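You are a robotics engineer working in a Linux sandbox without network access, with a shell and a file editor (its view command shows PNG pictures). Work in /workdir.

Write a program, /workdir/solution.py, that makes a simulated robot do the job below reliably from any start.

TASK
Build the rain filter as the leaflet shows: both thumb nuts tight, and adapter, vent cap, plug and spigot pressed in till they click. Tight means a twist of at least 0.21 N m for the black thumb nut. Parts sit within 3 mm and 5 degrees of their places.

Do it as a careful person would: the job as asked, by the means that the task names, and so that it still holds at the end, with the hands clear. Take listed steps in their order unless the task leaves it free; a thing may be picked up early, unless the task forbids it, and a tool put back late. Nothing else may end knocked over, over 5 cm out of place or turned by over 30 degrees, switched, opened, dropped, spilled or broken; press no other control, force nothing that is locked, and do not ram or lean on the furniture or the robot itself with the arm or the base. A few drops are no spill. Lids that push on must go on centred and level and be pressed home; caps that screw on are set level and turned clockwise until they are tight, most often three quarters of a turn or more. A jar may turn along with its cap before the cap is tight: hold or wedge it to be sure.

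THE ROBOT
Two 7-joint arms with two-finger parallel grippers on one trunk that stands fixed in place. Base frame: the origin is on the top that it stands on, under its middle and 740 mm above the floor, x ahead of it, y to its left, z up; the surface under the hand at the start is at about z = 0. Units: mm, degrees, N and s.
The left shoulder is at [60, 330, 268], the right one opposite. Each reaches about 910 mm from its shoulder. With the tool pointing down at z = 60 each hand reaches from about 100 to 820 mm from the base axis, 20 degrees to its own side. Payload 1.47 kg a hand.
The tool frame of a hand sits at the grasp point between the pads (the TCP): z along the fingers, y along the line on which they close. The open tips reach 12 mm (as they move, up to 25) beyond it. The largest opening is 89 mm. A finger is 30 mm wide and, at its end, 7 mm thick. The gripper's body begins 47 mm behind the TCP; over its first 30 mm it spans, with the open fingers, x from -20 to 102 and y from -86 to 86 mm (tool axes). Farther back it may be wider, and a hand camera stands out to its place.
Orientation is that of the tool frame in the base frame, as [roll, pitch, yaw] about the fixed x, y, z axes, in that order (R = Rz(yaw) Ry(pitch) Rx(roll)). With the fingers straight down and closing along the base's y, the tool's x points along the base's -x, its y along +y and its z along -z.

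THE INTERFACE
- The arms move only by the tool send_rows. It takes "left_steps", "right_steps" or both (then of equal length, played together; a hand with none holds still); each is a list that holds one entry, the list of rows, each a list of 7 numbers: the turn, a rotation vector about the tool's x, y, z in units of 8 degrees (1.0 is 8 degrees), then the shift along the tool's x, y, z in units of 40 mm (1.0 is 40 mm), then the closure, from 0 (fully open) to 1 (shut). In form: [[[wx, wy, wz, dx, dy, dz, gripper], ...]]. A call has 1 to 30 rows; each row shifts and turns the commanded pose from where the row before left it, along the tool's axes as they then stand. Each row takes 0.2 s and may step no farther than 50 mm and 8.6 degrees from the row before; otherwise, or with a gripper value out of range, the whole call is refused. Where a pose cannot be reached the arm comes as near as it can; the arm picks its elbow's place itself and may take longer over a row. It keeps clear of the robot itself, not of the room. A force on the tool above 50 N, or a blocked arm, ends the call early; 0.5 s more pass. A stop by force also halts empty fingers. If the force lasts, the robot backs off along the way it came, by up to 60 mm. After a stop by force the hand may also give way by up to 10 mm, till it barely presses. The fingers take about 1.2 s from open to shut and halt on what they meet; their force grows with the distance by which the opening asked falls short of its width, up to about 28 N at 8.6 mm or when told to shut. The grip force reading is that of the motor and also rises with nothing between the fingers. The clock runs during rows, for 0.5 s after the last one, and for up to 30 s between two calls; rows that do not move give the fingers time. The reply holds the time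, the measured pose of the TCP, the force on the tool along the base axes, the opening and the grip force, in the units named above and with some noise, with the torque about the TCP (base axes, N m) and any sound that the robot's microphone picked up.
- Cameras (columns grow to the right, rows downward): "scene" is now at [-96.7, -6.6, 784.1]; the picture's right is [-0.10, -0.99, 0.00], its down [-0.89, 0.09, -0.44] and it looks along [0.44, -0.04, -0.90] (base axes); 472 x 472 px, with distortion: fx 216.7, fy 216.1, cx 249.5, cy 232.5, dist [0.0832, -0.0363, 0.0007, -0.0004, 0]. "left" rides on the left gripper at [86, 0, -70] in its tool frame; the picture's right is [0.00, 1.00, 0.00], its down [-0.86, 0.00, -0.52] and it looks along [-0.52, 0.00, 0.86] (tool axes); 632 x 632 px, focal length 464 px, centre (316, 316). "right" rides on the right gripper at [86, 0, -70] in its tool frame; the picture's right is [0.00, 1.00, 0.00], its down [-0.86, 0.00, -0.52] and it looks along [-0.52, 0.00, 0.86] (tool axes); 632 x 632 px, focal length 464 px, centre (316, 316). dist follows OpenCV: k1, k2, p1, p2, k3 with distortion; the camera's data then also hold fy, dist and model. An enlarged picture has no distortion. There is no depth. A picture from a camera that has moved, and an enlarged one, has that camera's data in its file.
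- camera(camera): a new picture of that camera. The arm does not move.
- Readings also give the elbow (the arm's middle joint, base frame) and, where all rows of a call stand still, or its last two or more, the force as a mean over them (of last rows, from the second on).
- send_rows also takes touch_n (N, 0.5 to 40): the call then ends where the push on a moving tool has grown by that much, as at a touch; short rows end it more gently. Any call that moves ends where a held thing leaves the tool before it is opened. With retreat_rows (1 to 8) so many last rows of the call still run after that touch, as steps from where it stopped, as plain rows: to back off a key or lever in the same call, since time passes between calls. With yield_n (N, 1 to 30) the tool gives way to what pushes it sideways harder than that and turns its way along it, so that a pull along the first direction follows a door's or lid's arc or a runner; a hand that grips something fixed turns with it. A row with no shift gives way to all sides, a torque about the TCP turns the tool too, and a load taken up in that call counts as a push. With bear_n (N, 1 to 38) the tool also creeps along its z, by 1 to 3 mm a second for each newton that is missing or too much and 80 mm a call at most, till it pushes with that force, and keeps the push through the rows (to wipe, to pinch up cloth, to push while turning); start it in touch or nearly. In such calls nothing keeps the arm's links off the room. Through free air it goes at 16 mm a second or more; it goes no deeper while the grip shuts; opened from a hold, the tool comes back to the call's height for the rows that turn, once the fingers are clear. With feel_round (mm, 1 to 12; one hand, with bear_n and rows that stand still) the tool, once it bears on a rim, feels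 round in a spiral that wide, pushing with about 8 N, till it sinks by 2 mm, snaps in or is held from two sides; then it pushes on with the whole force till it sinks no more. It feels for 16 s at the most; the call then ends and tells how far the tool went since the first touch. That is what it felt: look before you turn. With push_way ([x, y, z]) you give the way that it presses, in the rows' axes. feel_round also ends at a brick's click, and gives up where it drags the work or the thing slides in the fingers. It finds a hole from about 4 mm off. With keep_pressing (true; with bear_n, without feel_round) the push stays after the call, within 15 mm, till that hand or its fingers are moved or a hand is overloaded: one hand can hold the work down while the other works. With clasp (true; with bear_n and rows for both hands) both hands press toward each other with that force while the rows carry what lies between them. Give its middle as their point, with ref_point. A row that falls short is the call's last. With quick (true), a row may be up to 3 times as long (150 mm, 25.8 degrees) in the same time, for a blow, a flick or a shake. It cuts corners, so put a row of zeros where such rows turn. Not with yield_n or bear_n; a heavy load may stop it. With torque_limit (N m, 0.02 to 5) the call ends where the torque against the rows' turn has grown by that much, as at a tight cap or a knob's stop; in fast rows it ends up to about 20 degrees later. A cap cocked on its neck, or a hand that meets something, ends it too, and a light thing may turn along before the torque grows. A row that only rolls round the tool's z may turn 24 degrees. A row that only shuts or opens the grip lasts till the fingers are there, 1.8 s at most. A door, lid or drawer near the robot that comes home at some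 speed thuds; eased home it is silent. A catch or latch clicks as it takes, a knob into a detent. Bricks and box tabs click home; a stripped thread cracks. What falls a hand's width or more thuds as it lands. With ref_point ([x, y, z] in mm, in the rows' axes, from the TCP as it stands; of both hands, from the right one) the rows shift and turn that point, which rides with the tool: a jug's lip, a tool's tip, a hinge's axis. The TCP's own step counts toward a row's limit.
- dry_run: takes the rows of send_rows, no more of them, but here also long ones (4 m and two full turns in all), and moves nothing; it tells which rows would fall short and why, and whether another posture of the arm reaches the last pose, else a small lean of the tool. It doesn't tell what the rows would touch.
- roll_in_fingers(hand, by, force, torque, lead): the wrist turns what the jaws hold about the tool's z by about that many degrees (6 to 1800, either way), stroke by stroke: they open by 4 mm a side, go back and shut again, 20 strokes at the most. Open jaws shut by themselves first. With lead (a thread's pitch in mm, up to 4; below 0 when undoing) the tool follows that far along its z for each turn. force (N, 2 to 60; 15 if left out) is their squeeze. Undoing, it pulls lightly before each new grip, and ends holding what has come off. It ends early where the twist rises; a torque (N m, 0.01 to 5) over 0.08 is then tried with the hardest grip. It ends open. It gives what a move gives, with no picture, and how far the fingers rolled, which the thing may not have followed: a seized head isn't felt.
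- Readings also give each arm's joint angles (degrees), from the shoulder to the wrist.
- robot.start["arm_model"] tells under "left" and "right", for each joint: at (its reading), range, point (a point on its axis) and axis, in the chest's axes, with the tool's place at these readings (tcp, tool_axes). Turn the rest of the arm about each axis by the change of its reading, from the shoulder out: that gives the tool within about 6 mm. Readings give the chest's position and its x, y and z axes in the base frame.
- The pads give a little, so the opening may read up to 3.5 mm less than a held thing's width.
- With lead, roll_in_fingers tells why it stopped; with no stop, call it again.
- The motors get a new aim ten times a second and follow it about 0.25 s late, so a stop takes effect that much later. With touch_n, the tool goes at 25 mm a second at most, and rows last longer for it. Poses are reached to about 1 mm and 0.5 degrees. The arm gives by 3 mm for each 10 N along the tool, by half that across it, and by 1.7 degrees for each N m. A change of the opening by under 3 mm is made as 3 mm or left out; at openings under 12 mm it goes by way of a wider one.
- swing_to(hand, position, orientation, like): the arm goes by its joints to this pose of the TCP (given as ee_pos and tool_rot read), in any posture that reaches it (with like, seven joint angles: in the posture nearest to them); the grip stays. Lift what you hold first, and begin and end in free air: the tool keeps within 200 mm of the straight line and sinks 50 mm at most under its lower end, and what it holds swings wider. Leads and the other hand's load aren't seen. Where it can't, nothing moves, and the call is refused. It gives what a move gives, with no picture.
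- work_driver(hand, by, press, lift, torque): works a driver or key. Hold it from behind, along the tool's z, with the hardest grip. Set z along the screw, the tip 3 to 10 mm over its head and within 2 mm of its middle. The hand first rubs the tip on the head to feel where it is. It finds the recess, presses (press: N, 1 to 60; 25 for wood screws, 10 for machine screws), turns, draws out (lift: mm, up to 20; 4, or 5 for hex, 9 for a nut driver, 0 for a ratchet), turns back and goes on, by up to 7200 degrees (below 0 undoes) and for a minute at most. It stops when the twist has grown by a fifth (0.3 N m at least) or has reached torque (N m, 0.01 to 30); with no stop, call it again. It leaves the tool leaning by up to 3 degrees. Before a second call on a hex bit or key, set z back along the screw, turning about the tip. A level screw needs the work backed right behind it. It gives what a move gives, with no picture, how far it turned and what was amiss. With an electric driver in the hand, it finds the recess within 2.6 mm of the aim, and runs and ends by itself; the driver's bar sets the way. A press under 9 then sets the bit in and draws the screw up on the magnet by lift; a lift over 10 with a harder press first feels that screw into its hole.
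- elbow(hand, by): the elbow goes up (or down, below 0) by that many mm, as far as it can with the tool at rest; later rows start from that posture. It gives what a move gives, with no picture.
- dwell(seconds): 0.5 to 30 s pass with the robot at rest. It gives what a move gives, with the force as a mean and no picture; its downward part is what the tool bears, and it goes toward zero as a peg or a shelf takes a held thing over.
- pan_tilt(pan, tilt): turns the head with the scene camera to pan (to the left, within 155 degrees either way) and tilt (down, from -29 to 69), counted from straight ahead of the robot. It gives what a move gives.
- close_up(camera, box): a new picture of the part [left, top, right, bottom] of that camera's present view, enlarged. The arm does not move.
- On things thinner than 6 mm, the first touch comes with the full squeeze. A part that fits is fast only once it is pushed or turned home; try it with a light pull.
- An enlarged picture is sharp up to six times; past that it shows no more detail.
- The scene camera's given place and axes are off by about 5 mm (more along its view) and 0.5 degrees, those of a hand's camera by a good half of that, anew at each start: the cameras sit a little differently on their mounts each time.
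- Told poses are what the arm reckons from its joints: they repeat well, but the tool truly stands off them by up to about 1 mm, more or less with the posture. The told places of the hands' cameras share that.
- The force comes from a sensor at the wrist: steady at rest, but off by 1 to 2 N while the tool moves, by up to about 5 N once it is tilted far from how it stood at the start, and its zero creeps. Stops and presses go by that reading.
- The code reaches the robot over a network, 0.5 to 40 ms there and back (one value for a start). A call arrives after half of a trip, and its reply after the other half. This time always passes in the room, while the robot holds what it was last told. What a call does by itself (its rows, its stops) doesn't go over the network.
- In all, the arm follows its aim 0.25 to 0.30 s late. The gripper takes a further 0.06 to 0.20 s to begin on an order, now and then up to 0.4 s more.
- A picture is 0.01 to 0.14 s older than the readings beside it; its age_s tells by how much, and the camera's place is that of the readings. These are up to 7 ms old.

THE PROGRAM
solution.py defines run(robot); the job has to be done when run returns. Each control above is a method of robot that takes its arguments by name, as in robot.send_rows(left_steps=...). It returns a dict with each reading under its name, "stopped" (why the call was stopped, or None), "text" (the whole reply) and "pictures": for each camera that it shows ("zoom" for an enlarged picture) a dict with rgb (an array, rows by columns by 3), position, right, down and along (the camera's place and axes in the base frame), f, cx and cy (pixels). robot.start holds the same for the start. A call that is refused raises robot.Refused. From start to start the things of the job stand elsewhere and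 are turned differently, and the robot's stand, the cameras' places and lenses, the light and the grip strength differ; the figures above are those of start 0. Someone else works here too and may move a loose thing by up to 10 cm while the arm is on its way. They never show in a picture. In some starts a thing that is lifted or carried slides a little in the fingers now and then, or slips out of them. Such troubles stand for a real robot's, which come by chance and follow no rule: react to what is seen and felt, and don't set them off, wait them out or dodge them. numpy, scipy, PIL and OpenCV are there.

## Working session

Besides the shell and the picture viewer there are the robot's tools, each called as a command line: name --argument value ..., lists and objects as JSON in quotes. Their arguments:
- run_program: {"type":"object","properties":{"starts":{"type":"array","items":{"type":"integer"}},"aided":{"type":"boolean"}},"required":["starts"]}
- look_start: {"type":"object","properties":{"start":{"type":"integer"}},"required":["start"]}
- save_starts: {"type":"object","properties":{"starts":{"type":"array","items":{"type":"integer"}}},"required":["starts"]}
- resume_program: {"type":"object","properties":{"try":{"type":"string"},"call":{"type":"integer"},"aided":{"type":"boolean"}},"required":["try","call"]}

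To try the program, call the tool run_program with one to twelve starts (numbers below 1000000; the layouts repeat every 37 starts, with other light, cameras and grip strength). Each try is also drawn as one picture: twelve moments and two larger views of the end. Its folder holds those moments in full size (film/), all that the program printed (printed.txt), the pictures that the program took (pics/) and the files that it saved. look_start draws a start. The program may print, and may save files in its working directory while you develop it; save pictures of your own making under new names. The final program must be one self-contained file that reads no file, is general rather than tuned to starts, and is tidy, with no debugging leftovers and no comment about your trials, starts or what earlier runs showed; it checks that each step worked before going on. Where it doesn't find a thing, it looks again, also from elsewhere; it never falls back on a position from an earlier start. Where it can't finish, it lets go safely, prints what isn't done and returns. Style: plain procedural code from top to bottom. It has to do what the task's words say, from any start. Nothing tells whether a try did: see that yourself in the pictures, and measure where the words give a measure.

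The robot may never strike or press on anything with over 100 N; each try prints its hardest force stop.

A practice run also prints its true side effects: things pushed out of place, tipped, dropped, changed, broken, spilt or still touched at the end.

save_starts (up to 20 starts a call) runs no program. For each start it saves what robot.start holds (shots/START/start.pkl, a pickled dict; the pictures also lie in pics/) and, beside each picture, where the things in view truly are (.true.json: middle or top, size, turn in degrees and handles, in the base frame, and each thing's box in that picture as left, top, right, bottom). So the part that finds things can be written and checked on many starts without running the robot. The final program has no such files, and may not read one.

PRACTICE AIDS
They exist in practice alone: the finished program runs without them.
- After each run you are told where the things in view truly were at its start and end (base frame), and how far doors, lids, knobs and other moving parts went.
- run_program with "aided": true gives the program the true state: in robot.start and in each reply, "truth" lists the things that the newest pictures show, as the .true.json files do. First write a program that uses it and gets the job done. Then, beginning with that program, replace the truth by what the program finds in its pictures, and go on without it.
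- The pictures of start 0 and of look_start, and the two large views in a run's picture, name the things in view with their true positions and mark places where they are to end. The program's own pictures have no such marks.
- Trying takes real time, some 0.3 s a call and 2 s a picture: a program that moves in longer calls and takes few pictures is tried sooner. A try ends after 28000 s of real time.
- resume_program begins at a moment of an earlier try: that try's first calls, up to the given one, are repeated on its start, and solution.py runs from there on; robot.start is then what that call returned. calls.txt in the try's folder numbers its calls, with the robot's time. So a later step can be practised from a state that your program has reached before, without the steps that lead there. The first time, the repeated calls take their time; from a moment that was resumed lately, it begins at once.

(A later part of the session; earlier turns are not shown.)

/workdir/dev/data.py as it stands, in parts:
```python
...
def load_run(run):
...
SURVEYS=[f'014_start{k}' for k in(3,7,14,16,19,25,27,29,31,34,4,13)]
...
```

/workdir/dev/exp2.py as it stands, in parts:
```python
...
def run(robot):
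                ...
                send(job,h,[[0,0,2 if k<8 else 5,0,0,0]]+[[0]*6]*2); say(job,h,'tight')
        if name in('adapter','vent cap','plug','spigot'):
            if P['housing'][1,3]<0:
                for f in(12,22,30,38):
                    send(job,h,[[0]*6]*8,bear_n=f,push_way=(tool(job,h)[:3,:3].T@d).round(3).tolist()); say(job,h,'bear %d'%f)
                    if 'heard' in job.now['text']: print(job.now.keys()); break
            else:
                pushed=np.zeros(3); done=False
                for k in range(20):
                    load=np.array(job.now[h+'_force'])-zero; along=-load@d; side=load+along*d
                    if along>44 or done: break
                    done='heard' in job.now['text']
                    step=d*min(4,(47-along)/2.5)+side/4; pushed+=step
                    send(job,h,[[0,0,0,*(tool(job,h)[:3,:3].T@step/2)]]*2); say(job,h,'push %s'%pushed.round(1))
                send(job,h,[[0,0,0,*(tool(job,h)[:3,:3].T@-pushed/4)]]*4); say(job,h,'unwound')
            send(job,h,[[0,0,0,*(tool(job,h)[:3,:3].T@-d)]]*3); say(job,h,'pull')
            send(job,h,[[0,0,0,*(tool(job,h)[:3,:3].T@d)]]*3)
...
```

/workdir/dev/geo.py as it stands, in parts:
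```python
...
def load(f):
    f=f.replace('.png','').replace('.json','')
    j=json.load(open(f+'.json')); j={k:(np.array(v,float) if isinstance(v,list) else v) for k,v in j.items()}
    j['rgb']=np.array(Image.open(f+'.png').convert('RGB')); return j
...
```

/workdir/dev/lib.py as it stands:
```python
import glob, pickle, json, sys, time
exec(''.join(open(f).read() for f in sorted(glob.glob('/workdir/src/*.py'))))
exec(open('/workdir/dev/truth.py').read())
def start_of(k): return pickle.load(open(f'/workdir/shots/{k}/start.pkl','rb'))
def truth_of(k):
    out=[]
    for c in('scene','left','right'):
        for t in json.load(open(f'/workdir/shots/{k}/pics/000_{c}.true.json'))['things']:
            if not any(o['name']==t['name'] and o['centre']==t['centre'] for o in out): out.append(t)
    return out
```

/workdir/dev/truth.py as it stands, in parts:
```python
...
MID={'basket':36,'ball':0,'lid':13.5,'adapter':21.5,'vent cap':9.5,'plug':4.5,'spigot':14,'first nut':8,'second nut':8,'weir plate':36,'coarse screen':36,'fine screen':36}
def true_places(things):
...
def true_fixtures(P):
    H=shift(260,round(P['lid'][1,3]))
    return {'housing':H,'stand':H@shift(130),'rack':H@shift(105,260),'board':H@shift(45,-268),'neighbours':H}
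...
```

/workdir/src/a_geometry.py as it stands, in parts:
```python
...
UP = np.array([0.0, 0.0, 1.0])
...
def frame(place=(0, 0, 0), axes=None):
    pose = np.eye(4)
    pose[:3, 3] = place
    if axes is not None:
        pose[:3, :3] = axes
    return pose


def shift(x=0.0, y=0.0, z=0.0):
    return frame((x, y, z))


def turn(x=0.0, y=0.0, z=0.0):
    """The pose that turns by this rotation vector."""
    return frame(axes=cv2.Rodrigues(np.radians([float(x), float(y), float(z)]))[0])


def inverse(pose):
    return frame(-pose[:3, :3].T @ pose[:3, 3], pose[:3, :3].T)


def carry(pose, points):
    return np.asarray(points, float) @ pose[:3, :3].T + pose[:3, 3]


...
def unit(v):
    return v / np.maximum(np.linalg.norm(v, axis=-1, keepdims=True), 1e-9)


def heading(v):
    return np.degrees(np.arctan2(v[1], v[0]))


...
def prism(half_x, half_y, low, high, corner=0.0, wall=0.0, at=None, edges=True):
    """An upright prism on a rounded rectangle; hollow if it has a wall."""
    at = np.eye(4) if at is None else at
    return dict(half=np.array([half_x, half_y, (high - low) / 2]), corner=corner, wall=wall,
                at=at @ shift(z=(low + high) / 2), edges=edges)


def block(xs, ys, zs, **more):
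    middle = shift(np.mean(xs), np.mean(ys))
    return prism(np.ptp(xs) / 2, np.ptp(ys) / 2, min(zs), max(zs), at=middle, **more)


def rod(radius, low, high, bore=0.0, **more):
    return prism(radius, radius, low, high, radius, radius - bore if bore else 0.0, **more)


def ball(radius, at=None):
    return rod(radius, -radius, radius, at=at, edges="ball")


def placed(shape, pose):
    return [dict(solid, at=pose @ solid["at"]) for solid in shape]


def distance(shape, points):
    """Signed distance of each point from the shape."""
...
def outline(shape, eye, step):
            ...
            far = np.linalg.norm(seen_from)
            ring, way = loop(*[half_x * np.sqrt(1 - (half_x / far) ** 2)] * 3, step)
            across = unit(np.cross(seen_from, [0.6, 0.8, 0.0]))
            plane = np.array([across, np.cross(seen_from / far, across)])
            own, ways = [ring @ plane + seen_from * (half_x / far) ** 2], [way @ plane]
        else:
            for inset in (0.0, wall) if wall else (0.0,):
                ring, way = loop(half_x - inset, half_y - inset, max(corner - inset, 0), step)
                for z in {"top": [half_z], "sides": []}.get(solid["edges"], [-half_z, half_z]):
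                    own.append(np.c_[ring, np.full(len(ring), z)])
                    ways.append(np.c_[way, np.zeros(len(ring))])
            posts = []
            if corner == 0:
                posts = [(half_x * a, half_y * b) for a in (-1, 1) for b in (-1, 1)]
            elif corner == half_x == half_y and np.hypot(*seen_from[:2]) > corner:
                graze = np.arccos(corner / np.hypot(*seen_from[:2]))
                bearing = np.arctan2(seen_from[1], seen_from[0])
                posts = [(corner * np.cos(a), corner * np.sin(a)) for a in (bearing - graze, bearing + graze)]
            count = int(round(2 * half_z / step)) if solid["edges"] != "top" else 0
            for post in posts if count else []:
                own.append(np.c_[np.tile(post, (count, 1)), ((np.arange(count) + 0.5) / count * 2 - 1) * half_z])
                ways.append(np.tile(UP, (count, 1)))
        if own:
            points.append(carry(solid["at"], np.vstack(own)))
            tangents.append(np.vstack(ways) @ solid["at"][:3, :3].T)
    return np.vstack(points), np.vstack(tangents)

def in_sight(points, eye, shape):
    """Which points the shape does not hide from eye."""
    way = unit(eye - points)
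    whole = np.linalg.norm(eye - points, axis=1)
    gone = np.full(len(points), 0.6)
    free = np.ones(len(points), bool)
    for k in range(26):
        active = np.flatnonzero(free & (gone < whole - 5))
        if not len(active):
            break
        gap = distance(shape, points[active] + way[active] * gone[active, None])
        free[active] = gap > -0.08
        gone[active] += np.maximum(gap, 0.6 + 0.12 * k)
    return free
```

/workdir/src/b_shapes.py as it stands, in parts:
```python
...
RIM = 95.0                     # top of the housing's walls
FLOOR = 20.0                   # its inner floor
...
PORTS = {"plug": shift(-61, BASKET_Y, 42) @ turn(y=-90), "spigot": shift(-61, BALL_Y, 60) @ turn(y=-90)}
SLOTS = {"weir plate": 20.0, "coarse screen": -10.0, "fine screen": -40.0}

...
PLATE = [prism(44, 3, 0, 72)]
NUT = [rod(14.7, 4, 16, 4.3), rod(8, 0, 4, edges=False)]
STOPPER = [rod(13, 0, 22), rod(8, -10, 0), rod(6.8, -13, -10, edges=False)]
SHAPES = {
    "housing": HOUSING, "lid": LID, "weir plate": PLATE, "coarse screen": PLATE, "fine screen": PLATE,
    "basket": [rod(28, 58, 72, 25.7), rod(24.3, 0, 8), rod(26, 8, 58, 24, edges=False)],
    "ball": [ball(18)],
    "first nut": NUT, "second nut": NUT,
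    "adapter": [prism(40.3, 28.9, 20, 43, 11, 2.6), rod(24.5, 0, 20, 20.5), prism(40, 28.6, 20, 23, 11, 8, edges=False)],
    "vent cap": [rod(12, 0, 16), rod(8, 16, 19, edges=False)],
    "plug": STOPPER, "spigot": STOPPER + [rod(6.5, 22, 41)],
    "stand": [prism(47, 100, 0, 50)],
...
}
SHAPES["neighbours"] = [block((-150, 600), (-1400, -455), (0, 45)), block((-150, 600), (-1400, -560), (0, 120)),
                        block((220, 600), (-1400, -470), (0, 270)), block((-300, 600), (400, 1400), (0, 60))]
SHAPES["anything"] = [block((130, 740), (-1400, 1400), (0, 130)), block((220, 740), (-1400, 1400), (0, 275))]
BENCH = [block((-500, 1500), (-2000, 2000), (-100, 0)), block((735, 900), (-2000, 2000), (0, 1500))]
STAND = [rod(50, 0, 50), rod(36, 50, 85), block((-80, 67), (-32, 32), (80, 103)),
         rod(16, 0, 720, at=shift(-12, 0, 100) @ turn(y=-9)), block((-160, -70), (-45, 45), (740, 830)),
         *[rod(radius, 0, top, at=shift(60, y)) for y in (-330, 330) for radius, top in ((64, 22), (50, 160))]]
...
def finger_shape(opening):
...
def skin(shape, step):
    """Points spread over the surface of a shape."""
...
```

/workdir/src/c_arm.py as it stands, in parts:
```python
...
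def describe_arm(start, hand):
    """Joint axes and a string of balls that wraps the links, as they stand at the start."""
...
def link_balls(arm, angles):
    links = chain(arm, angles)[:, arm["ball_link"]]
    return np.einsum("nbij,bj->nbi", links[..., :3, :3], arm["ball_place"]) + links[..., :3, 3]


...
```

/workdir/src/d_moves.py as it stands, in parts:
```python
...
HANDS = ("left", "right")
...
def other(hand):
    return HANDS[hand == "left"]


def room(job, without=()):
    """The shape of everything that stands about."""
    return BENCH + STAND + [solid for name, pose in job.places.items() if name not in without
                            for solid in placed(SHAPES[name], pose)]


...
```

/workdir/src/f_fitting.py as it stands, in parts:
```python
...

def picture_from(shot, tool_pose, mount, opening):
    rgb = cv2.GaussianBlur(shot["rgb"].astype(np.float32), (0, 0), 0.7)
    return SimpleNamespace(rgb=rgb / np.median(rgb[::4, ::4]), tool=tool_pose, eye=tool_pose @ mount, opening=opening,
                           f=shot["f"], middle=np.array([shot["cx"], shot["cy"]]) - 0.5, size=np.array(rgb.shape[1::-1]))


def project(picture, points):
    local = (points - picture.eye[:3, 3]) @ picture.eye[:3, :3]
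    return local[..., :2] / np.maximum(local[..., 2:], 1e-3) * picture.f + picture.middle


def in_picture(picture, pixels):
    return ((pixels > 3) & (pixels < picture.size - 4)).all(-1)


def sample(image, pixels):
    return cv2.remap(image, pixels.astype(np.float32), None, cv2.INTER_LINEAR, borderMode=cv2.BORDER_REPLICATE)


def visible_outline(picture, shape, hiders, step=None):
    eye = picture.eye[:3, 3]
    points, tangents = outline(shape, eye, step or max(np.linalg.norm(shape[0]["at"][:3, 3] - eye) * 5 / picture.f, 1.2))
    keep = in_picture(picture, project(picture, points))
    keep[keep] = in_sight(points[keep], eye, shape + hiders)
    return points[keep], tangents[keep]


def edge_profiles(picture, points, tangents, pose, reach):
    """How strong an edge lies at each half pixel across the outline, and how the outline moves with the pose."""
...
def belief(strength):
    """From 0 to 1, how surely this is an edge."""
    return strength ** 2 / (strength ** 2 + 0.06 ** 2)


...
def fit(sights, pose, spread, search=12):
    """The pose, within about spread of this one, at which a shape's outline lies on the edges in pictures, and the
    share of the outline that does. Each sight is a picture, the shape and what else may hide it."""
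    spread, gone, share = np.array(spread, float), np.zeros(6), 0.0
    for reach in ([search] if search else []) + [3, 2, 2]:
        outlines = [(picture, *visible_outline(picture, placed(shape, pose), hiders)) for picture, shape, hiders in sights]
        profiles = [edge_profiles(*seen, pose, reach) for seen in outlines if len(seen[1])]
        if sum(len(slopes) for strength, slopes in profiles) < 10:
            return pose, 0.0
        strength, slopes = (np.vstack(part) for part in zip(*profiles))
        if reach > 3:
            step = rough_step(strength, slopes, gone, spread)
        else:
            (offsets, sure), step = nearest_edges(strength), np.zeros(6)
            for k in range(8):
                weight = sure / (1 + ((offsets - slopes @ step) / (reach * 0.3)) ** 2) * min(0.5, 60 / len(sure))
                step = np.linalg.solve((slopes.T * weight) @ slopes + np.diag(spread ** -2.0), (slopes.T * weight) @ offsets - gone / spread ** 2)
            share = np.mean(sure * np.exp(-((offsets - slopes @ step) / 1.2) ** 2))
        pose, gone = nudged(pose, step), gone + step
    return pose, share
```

View /workdir/v/a.png

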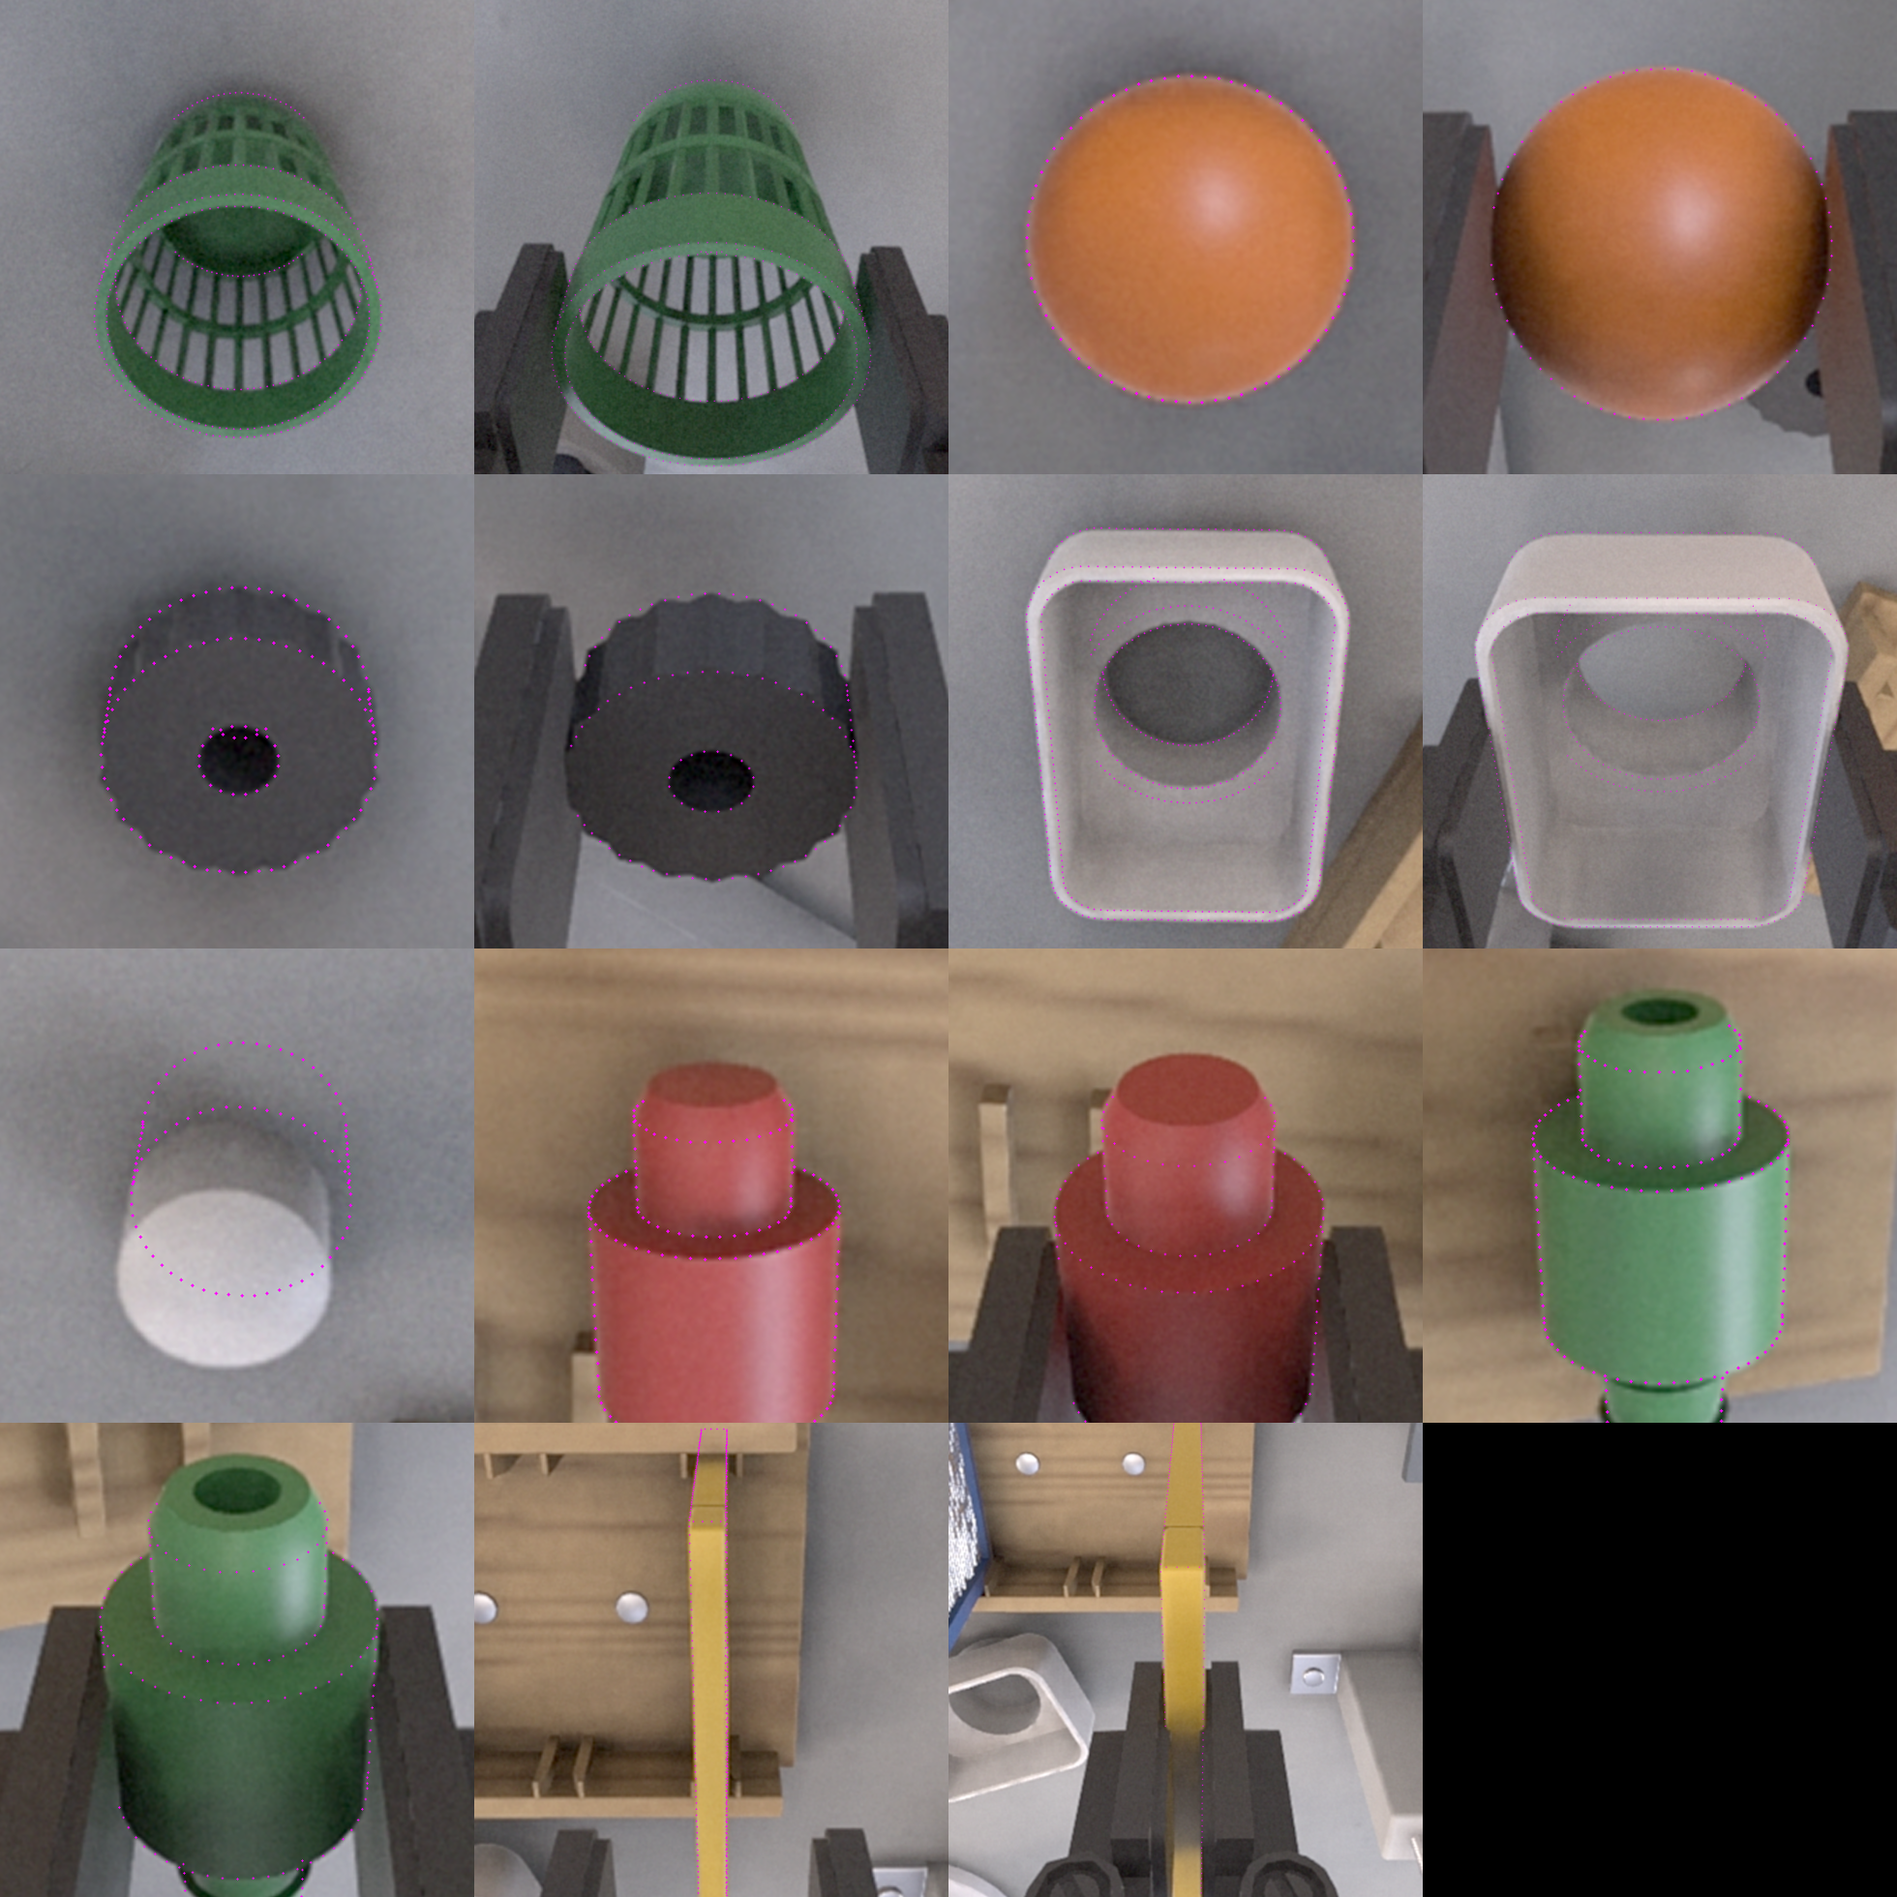

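```bash
cd /workdir && python3 - <<'E'
def sub(f,a,b):
    s=open(f).read(); assert a in s,(f,a); open(f,'w').write(s.replace(a,b))
f='src/b_shapes.py'
sub(f,'NUT = [rod(14.7, 4, 16, 4.3), rod(8, 0, 4, edges=False)]','NUT = [rod(14.65, 4, 16), rod(8, 0, 4), rod(4.3, 0, 16, edges="ends")]')
sub(f,'STOPPER = [rod(13, 0, 22), rod(8, -10, 0), rod(6.8, -13, -10, edges=False)]','STOPPER = [rod(13, 0, 22), rod(8, -10, 0, edges="sides"), rod(6.7, -13, -10, edges="bottom")]')
sub(f,'"adapter": [prism(40.3, 28.9, 20, 43, 11, 2.6), rod(24.5, 0, 20, 20.5), prism(40, 28.6, 20, 23, 11, 8, edges=False)]','"adapter": [prism(40.3, 28.9, 20, 43, 11, 2.6, edges="top"), prism(40.3, 28.9, 20, 22, 11, 8.4, edges="rim"), rod(24.5, 0, 22, 20.5),\n                *[block((side * 21, side * 36), (-24, 24), (20, 23), edges=False) for side in (-1, 1)]]')
sub(f,'"vent cap": [rod(12, 0, 16), rod(8, 16, 19, edges=False)]','"vent cap": [rod(12, 0, 19), rod(6.8, 0, 10, edges="bottom")]')
sub(f,'STOPPER + [rod(6.5, 22, 41)]','STOPPER + [rod(6.5, 22, 41), rod(3.9, -13, 41, edges="ends")]')
f='src/a_geometry.py'
sub(f,'''{"top": [half_z], "sides": []}.get(solid["edges"], [-half_z, half_z])''','''{"top": [half_z], "bottom": [-half_z], "sides": []}.get(solid["edges"], [-half_z, half_z])''')
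sub(f,'''if solid["edges"] != "top" else 0''','''if solid["edges"] in (True, "sides") else 0''')
sub(f,'''    way = unit(eye - points)
    whole =''','''    if not len(points):
        return np.zeros(0, bool)
    middle = points.mean(0)
    line = np.linspace(middle, eye, 12)
    beam = np.linspace(np.linalg.norm(points - middle, axis=1).max(), 0, 12) + np.linalg.norm(eye - middle) / 20
    apart = np.linalg.norm(np.array([solid["at"][:3, 3] for solid in shape])[:, None] - line, axis=2) - beam
    shape = [solid for solid, gap in zip(shape, apart.min(1)) if gap < np.linalg.norm(solid["half"])]
    way = unit(eye - points)
    whole =''')
sub(f,'gone[active] += np.maximum(gap, 0.6 + 0.12 * k)','gone[active] += np.maximum(gap, 0.6 + 0.25 * k)')
sub(f,'for k in range(26):','for k in range(20):')
f='src/b_shapes.py'
sub(f,'prism(40.3, 28.9, 20, 43, 11, 2.6, edges="top"), prism(40.3, 28.9, 20, 22, 11, 8.4, edges="rim"), rod(24.5, 0, 22, 20.5),\n                *[block((side * 21, side * 36), (-24, 24), (20, 23), edges=False) for side in (-1, 1)]]',
 'prism(40.3, 28.9, 20, 43, 11, 2.6), rod(24.5, 0, 21.5, 20.5), rod(28.5, 20, 23, 22, edges=False),\n                prism(40, 28.6, 20, 23, 11, 6, edges=False), *[block((side * 22, side * 36), (-24, 24), (20, 23), edges=False) for side in (-1, 1)]]')
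f='src/f_fitting.py'
sub(f,'''def picture_from(shot, tool_pose, mount, opening):
    rgb = cv2.GaussianBlur(shot["rgb"].astype(np.float32), (0, 0), 0.7)
    return SimpleNamespace(rgb=rgb / np.median(rgb[::4, ::4]), tool=tool_pose, eye=tool_pose @ mount, opening=opening,''',
'''def picture_from(shot, tool_pose, mount, opening, robot=()):
    rgb = cv2.GaussianBlur(shot["rgb"].astype(np.float32), (0, 0), 0.7)
    return SimpleNamespace(rgb=rgb / np.median(rgb[::4, ::4]), tool=tool_pose, eye=tool_pose @ mount, opening=opening,
                           robot=placed(finger_shape(opening), tool_pose) + list(robot),''')
sub(f,'''        outlines = [(picture, *visible_outline(picture, placed(shape, pose), hiders)) for picture, shape, hiders in sights]
        profiles = [edge_profiles(*seen, pose, reach) for seen in outlines if len(seen[1])]
''','''        if reach > 2:
            traced, outlines = pose, [(picture, *visible_outline(picture, placed(shape, pose), hiders)) for picture, shape, hiders in sights]
        since = pose @ inverse(traced)
        profiles = [edge_profiles(picture, carry(since, points), tangents @ since[:3, :3].T, pose, reach)
                    for picture, points, tangents in outlines if len(points)]
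''')
E
cat > src/h_finding.py <<'E'


# ---------------------------------------------------------------- finding things

FIXTURES = {"stand": shift(130), "rack": shift(105, 260), "board": shift(45, -268), "neighbours": shift()}
RACK_SLOTS = (-42.0, 0.0, 42.0)
FLOORS = (0.0, 8.0, FLOOR, 50.0, RIM + 5)
# Red over green, green over blue and the range of brightness against the bench, all as logarithms.
GREEN, BLACK, WHITE = (-0.5, 0.45, -3, 3), (0, -0.03, -3, -0.3), (0.02, 0, -0.1, 3)
COLOURS = {"basket": GREEN, "ball": (0.71, 0.78, -3, 3), "weir plate": BLACK, "coarse screen": (0.25, 0.95, -3, 3),
           "fine screen": (-0.35, -0.45, -3, 3), "lid": (-0.04, -0.06, -3, 0.3), "first nut": BLACK, "second nut": BLACK,
           "adapter": WHITE, "vent cap": WHITE, "plug": (0.96, 0.08, -3, 3), "spigot": GREEN}
SKINS = {name: skin(SHAPES[name], 8 if name == "lid" else 4) for name in COLOURS}


def resting(name, tipped, count, sweep=360):
    """A part on the bench at the origin, tipped in one way and turned in several."""
    points = carry(tipped, SKINS[name])
    low, high = points.min(0), points.max(0)
    return [turn(z=sweep * k / count) @ shift(*-(low + high)[:2] / 2, -low[2]) @ tipped for k in range(count)]


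UPRIGHT, UPSIDE_DOWN, LYING = turn(), turn(x=180), turn(y=90)
REST_WAYS = {"basket": [(UPRIGHT, 1), (turn(y=93), 15), (UPSIDE_DOWN, 1)], "ball": [(UPRIGHT, 1)], "lid": [(UPRIGHT, 24)],
             "adapter": [(UPRIGHT, 8, 180), (UPSIDE_DOWN, 8, 180), (turn(x=78), 15), (turn(y=52), 15)],
             "vent cap": [(UPRIGHT, 1), (LYING, 12), (UPSIDE_DOWN, 1)],
             "plug": [(LYING, 15), (UPSIDE_DOWN, 1)], "spigot": [(LYING, 15), (UPRIGHT, 1)],
             **{name: [(UPRIGHT, 1), (UPSIDE_DOWN, 1), (LYING, 12)] for name in ("first nut", "second nut")},
             **{name: [(turn(x=90), 12, 180)] for name in SLOTS}}
RESTS = {name: [resting(name, *way) for way in ways] for name, ways in REST_WAYS.items()}


def likeness(rgb, name):
    """From 0 to 1, how well these colours suit a part."""
    red, blue, darkest, brightest = COLOURS[name]
    logs = np.log(rgb + 0.08)
    tone = logs.mean(-1)
    off = np.hypot(logs[..., 0] - logs[..., 1] - red, logs[..., 1] - logs[..., 2] - blue) / (0.16 + 0.27 * np.hypot(red, blue))
    return np.exp(-off ** 2 / 2 - off ** 4 / 6) * np.clip(np.minimum(tone - darkest, brightest - tone) / 0.7 + 0.5, 0, 1)


def hiders(job, picture, without):
    return picture.robot + STAND + [solid for name, pose in job.places.items() if name not in [*without, "neighbours"]
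                                    for solid in placed(SHAPES[name], pose)]


def match(job, name, pictures, pose, spread, search=12):
    """Fit a part near a pose; give the pose and, from 0 to 1, how well its edges and colour agree with the pictures."""
    sights = [(picture, SHAPES[name], hiders(job, picture, [name])) for picture in pictures]
    middle = frame(SKINS[name].mean(0))
    pose, share = fit([(picture, placed(shape, inverse(middle)), others) for picture, shape, others in sights], pose @ middle, spread, search)
    pose, colours = pose @ inverse(middle), []
    for picture, shape, others in sights:
        points = carry(pose, SKINS[name])
        points = points[in_picture(picture, project(picture, points))]
        points = points[in_sight(points, picture.eye[:3, 3], placed(shape, pose) + others)]
        colours += list(likeness(sample(picture.rgb, project(picture, points)[None])[0], name)) if len(points) else []
    return pose, share * np.sqrt(np.mean(colours)) if len(colours) > 10 else 0.0


def blob_image(picture, name):
    """How much each place of a picture looks like a patch of the part's colour and size."""
    size = np.prod(np.ptp(carry(RESTS[name][0][0], SKINS[name]), axis=0)[:2]) ** 0.5 * picture.f / picture.eye[2, 3] / 2
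    like = likeness(picture.rgb[::2, ::2], name)
    return cv2.GaussianBlur(like, (0, 0), size * 0.27) - cv2.GaussianBlur(like, (0, 0), size * 0.55)


def likely_spots(job, name, pictures):
    """Places where a part may rest, the likeliest first, each with the pictures that show it."""
    blobs, height = [blob_image(picture, name) for picture in pictures], np.ptp(carry(RESTS[name][0][0], SKINS[name])[:, 2]) * 0.6
    spots = []
    for picture, blob in zip(pictures, blobs):
        rows, columns = np.nonzero((blob == ndimage.maximum_filter(blob, 7)) & (blob > 0.02))
        best = np.argsort(-blob[rows, columns])[:25]
        rays = np.c_[(2 * np.c_[columns, rows][best] - picture.middle) / picture.f, np.ones(len(best))] @ picture.eye[:3, :3].T
        spots += [picture.eye[:3, 3] + rays * (floor + height - picture.eye[2, 3]) / rays[:, 2:] for floor in FLOORS]
    spots, about = np.vstack(spots), room(job, without=[name])
    spots = spots[(spots[:, 0] > -60) & (distance(about, spots) > 5) & (distance(about, spots - (height + 1) * UP) < 0)]
    shown = np.array([in_picture(picture, project(picture, spots)) & in_sight(spots, picture.eye[:3, 3], hiders(job, picture, [name]))
                      for picture in pictures])
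    if not shown.any():
        return []
    values = np.array([sample(blob, project(picture, spots)[None] / 2)[0] for picture, blob in zip(pictures, blobs)]) * shown
    chosen = []
    for k in np.argsort(-values.sum(0) / (shown.sum(0) + 0.7)):
        if shown[:, k].any() and len(chosen) < 4 and all(np.linalg.norm(spots[k] - spots[j]) > 20 for j in chosen):
            chosen.append(k)
    return [(spots[k] - height * UP, [pictures[j] for j in np.argsort(-values[:, k])[:3] if shown[j, k]]) for k in chosen]


def identify(job, name, pictures, poses):
    """The best match that grows from any of these poses."""
    rough = sorted((match(job, name, pictures[:1], pose, (3, 3, 3, 6, 6, 6)) for pose in poses), key=lambda found: -found[1])
    return max((match(job, name, pictures, pose, (3, 3, 3, 6, 6, 6)) for pose, score in rough[:3]), key=lambda found: found[1])


def find_part(job, name, pictures):
    """Note where the pictures show a part resting; tell whether they do."""
    spots, best = likely_spots(job, name, pictures), (None, 0.0)
    for rank, rests in enumerate(RESTS[name]):
        for spot, showing in spots:
            pose, score = identify(job, name, showing, [frame(spot) @ rest for rest in rests])
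            best = max(best, (pose, score - 0.04 * bool(rank)), key=lambda found: found[1])
            if best[1] > SURE:
                break
        if best[1] > SURE:
            break
    if best[1] > LIKELY:
        job.places[name] = best[0]
    return best[1]


SURE, LIKELY = 0.45, 0.25


def edge_images(picture):
    """For eight directions, how much more each place has an edge that runs that way than any other."""
    small = cv2.resize(picture.rgb, None, fx=0.5, fy=0.5, interpolation=cv2.INTER_AREA)
    across, down = np.gradient(small, axis=(1, 0))
    ways = np.array([belief(np.linalg.norm(down * np.cos(a) - across * np.sin(a), axis=2) / 2) for a in np.arange(8) * np.pi / 8])
    return ndimage.gaussian_filter(ways - ways.mean(0), (0, 1.6, 1.6))


def find_fixture(job, name, pictures, xs, ys, turns):
    """Note where, of all these places and turns on the bench, the outline of a big thing lies on the pictures' edges."""
    points, tangents = visible_outline(picture_above(), SHAPES[name], [], 14)
    places = np.stack(np.meshgrid(xs, ys, [0]), -1).reshape(-1, 1, 3).astype(np.float32)
    scores = np.zeros((len(turns), len(places)))
    for picture in pictures:
        edges = edge_images(picture)
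        for row, angle in zip(scores, turns):
            own, ways = carry(turn(z=angle), points), carry(turn(z=angle), tangents)
            pixels = project(picture, places + own)
            along = project(picture, places.mean(0) + own + ways) - project(picture, places.mean(0) + own)
            way = np.rint(np.arctan2(along[:, 1], along[:, 0]) / np.pi * 8).astype(int) % 8
            cells = np.clip(pixels / 2, 0, picture.size // 2 - 1).astype(int)
            row += (edges[way, cells[..., 1], cells[..., 0]] * in_picture(picture, pixels)).sum(1)
    angle, place = np.unravel_index(scores.argmax(), scores.shape)
    sights = [(picture, SHAPES[name], hiders(job, picture, [name, "anything"])) for picture in pictures]
    pose, share = fit(sights, frame(places[place, 0]) @ turn(z=turns[angle]), (5, 5, 0.1, 0.01, 0.01, 2))
    if share > 0.3:
        job.places[name] = pose
    return share


def picture_above():
    return SimpleNamespace(eye=shift(z=900) @ turn(x=180), f=400, middle=np.array([500, 500]), size=np.array([1000, 1000]))
E
cat >> dev/data.py <<'E'
def pic_of(s,mount,arms=None):
    rob=[]
    if arms:
        for h in HANDS: rob+=[ball(r,frame(p)) for r,p,l in zip(arms[h]['ball_radius'],link_balls(arms[h],s['now'][h+'_joint angles'])[0],arms[h]['ball_link']) if l<4]
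    p=picture_from(s,s['tool'],mount,s['opening'],rob); p.shot=s; return p
def err(n,a,b):
    c=np.array([0,0,MID.get(n,0)]); d=carry(a,c)-carry(b,c); t=np.degrees(np.arccos(np.clip(a[:3,2]@b[:3,2],-1,1)))
    y=heading((inverse(b)@a)[:3,0]); y=(y+90)%180-90 if n in('adapter',*SLOTS,'lid','housing','leaflet') else 0
    return f'd={np.round(d,1)} tilt={0 if n=="ball" else t:.0f} yaw={y:.1f}'
E
cat > dev/t7.py <<'E'
exec(open('/workdir/dev/data.py').read())
np.set_printoptions(precision=2,suppress=True,linewidth=150)
M=pickle.load(open('/workdir/dev/mounts.pkl','rb'))
for run in SURVEYS[int(sys.argv[1])::int(sys.argv[2])]:
    d=load_run(run); P=true_places(d.things); P.update(true_fixtures(P)); arms={h:describe_arm(d.start,h) for h in HANDS}
    ps=[pic_of(s,M[run,s['hand']],arms) for s in d.shots if s['opening']>80]; job=SimpleNamespace(places={})
    t=time.time(); sh=find_fixture(job,'housing',ps[:4],np.arange(190,400,7),np.arange(-600,600,7),np.arange(-20,21,4)); H=job.places['housing']
    print(run,'housing',round(sh,2),err('housing',H,P['housing']),round(time.time()-t,1))
    job.places.update({n:H@p for n,p in FIXTURES.items()}); job.places.update({n:P[n] for n in('lid',*SLOTS)})
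    t=time.time(); sh=find_fixture(job,'leaflet',ps[:4]+[p for p in ps[4:] if p.eye[0,3]>400],np.arange(420,620,7),H[1,3]+np.arange(-200,200,7),np.arange(-15,16,3)); print('  leaflet',round(sh,2),err('leaflet',job.places['leaflet'],P['leaflet']),round(time.time()-t,1))
    for n in('ball','basket','plug','spigot','adapter','vent cap','first nut','second nut'):
        t=time.time(); sc=find_part(job,n,ps[4:])
        T=P[n] if 'nut' not in n or n not in job.places else min((P['first nut'],P['second nut']),key=lambda q:np.linalg.norm(q[:3,3]-job.places[n][:3,3]))
        print(f'  {n:10s} {sc:.2f}',err(n,job.places[n],T) if n in job.places else 'NONE',round(time.time()-t,1),flush=True)
E
export OMP_NUM_THREADS=1; (python3 dev/t7.py 1 4 > /tmp/c.txt 2>&1 &) ; python3 dev/t7.py 0 4; sleep 8; cat /tmp/c.txt
```

```text
014_start3 housing 0.82 d=[0.  0.8 0. ] tilt=0 yaw=0.1 3.1
  leaflet 0.62 d=[ 1.  -1.1  0. ] tilt=0 yaw=-0.3 1.1
  ball       0.70 d=[-1.  -1.4  0.9] tilt=0 yaw=0.0 0.4
  basket     0.35 d=[-5.2 -0.1 -2.2] tilt=9 yaw=0.0 3.2
  plug       0.62 d=[-1.9 -1.2 -0. ] tilt=2 yaw=0.0 0.6
  spigot     0.49 d=[-0.7 -1.3  2.6] tilt=0 yaw=0.0 0.7
  adapter    0.23 NONE 12.2
  vent cap   0.50 d=[327.5 242.7  18.1] tilt=108 yaw=0.0 1.7
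  first nut  0.71 d=[-0.1 -1.   0.4] tilt=1 yaw=0.0 0.5
  second nut 0.44 d=[233.5 -27.5   5.1] tilt=87 yaw=0.0 2.2
014_start19 housing 0.79 d=[-0.3 -0.2  0. ] tilt=0 yaw=0.0 3.1
  leaflet 0.73 d=[1.1 1.1 0. ] tilt=0 yaw=0.2 1.2
  ball       0.70 d=[-0.2  0.4 -1.5] tilt=0 yaw=0.0 0.4
  basket     0.17 NONE 2.9
  plug       0.56 d=[ 0.6  0.4 -2.5] tilt=2 yaw=0.0 0.6
  spigot     0.49 d=[ 0.6  0.4 -0.7] tilt=0 yaw=0.0 0.7
  adapter    0.21 NONE 9.7
  vent cap   0.52 d=[-0.5  0.7 -3.8] tilt=24 yaw=0.0 0.4
  first nut  0.65 d=[ 0.4 -0.5 -0. ] tilt=1 yaw=0.0 0.4
  second nut 0.53 d=[ 1.3 -0.1 -2.3] tilt=1 yaw=0.0 0.4
014_start31 housing 0.7 d=[ 0.1 -0.2  0. ] tilt=0 yaw=0.1 2.9
  leaflet 0.69 d=[0.3 0.1 0. ] tilt=0 yaw=0.4 1.1
  ball       0.64 d=[-0.2 -0.4 -0.6] tilt=0 yaw=0.0 0.4
  basket     0.26 d=[-10.3  -3.3  -2.6] tilt=16 yaw=0.0 2.5
  plug       0.66 d=[-0.4 -0.5 -1. ] tilt=1 yaw=0.0 0.6
  spigot     0.57 d=[-0.1 -0.1 -0.9] tilt=1 yaw=0.0 0.7
  adapter    0.16 NONE 11.6
  vent cap   0.27 d=[-279.6  311.5    4.9] tilt=16 yaw=0.0 2.2
  first nut  0.53 d=[ 0.2 -0.5 -0.7] tilt=3 yaw=0.0 0.4
  second nut 0.70 d=[ 0.3 -0.4 -0.5] tilt=1 yaw=0.0 0.4
014_start7 housing 0.78 d=[-0.5 -0.7 -0. ] tilt=0 yaw=0.0 3.2
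  leaflet 0.6 d=[ 1.  -0.4  0. ] tilt=0 yaw=-0.2 1.2
  ball       0.67 d=[-0.1 -0.5 -0.6] tilt=0 yaw=0.0 0.4
  basket     0.14 NONE 2.5
  plug       0.55 d=[-0.6 -0.5 -0.4] tilt=178 yaw=0.0 0.7
  spigot     0.48 d=[ 0.  -0.5  1. ] tilt=0 yaw=0.0 0.8
  adapter    0.16 NONE 11.5
  vent cap   0.53 d=[-0.3 -0.9 -3.6] tilt=3 yaw=0.0 0.5
  first nut  0.63 d=[ 0.4 -0.9 -0.5] tilt=1 yaw=0.0 0.4
  second nut 0.56 d=[ 0.1 -0.5 -0.7] tilt=1 yaw=0.0 0.5
014_start25 housing 0.73 d=[ 0.8  1.2 -0. ] tilt=0 yaw=0.1 2.9
  leaflet 0.58 d=[ 3.7  0.5 -0. ] tilt=0 yaw=-0.4 1.2
  ball       0.69 d=[ 0.4 -0.7 -2.1] tilt=0 yaw=0.0 0.3
  basket     0.35 d=[0.2 0.4 5.3] tilt=175 yaw=0.0 3.0
  plug       0.66 d=[-0.1 -0.5 -1.8] tilt=1 yaw=0.0 0.7
  spigot     0.56 d=[ 0.  -0.1 -1.3] tilt=1 yaw=0.0 0.8
  adapter    0.13 NONE 12.1
  vent cap   0.49 d=[ 1.   0.7 -4.7] tilt=1 yaw=0.0 0.4
  first nut  0.63 d=[ 1.3 -0.5 -1.7] tilt=1 yaw=0.0 0.4
  second nut 0.59 d=[ 0.6  0.2 -0.5] tilt=0 yaw=0.0 0.4
014_start34 housing 0.69 d=[ 1.4 -0.6 -0. ] tilt=0 yaw=0.1 2.9
  leaflet 0.61 d=[2.9 0.2 0. ] tilt=0 yaw=0.2 1.1
  ball       0.57 d=[ 0.4  0.7 -0.6] tilt=0 yaw=0.0 0.4
  basket     0.25 d=[ 3.6 -4.9  0.5] tilt=174 yaw=0.0 3.2
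  plug       0.34 d=[-10.3  -0.2   0.8] tilt=171 yaw=0.0 1.7
  spigot     0.54 d=[ 1.1 -0.6 -1. ] tilt=0 yaw=0.0 0.8
  adapter    0.18 NONE 11.7
  vent cap   0.47 d=[519.4 242.4   7.1] tilt=81 yaw=0.0 0.8
  first nut  0.59 d=[ 0.9  0.5 -0.8] tilt=1 yaw=0.0 0.4
  second nut 0.53 d=[-0.3 -0.8 -1.6] tilt=1 yaw=0.0 0.4
```

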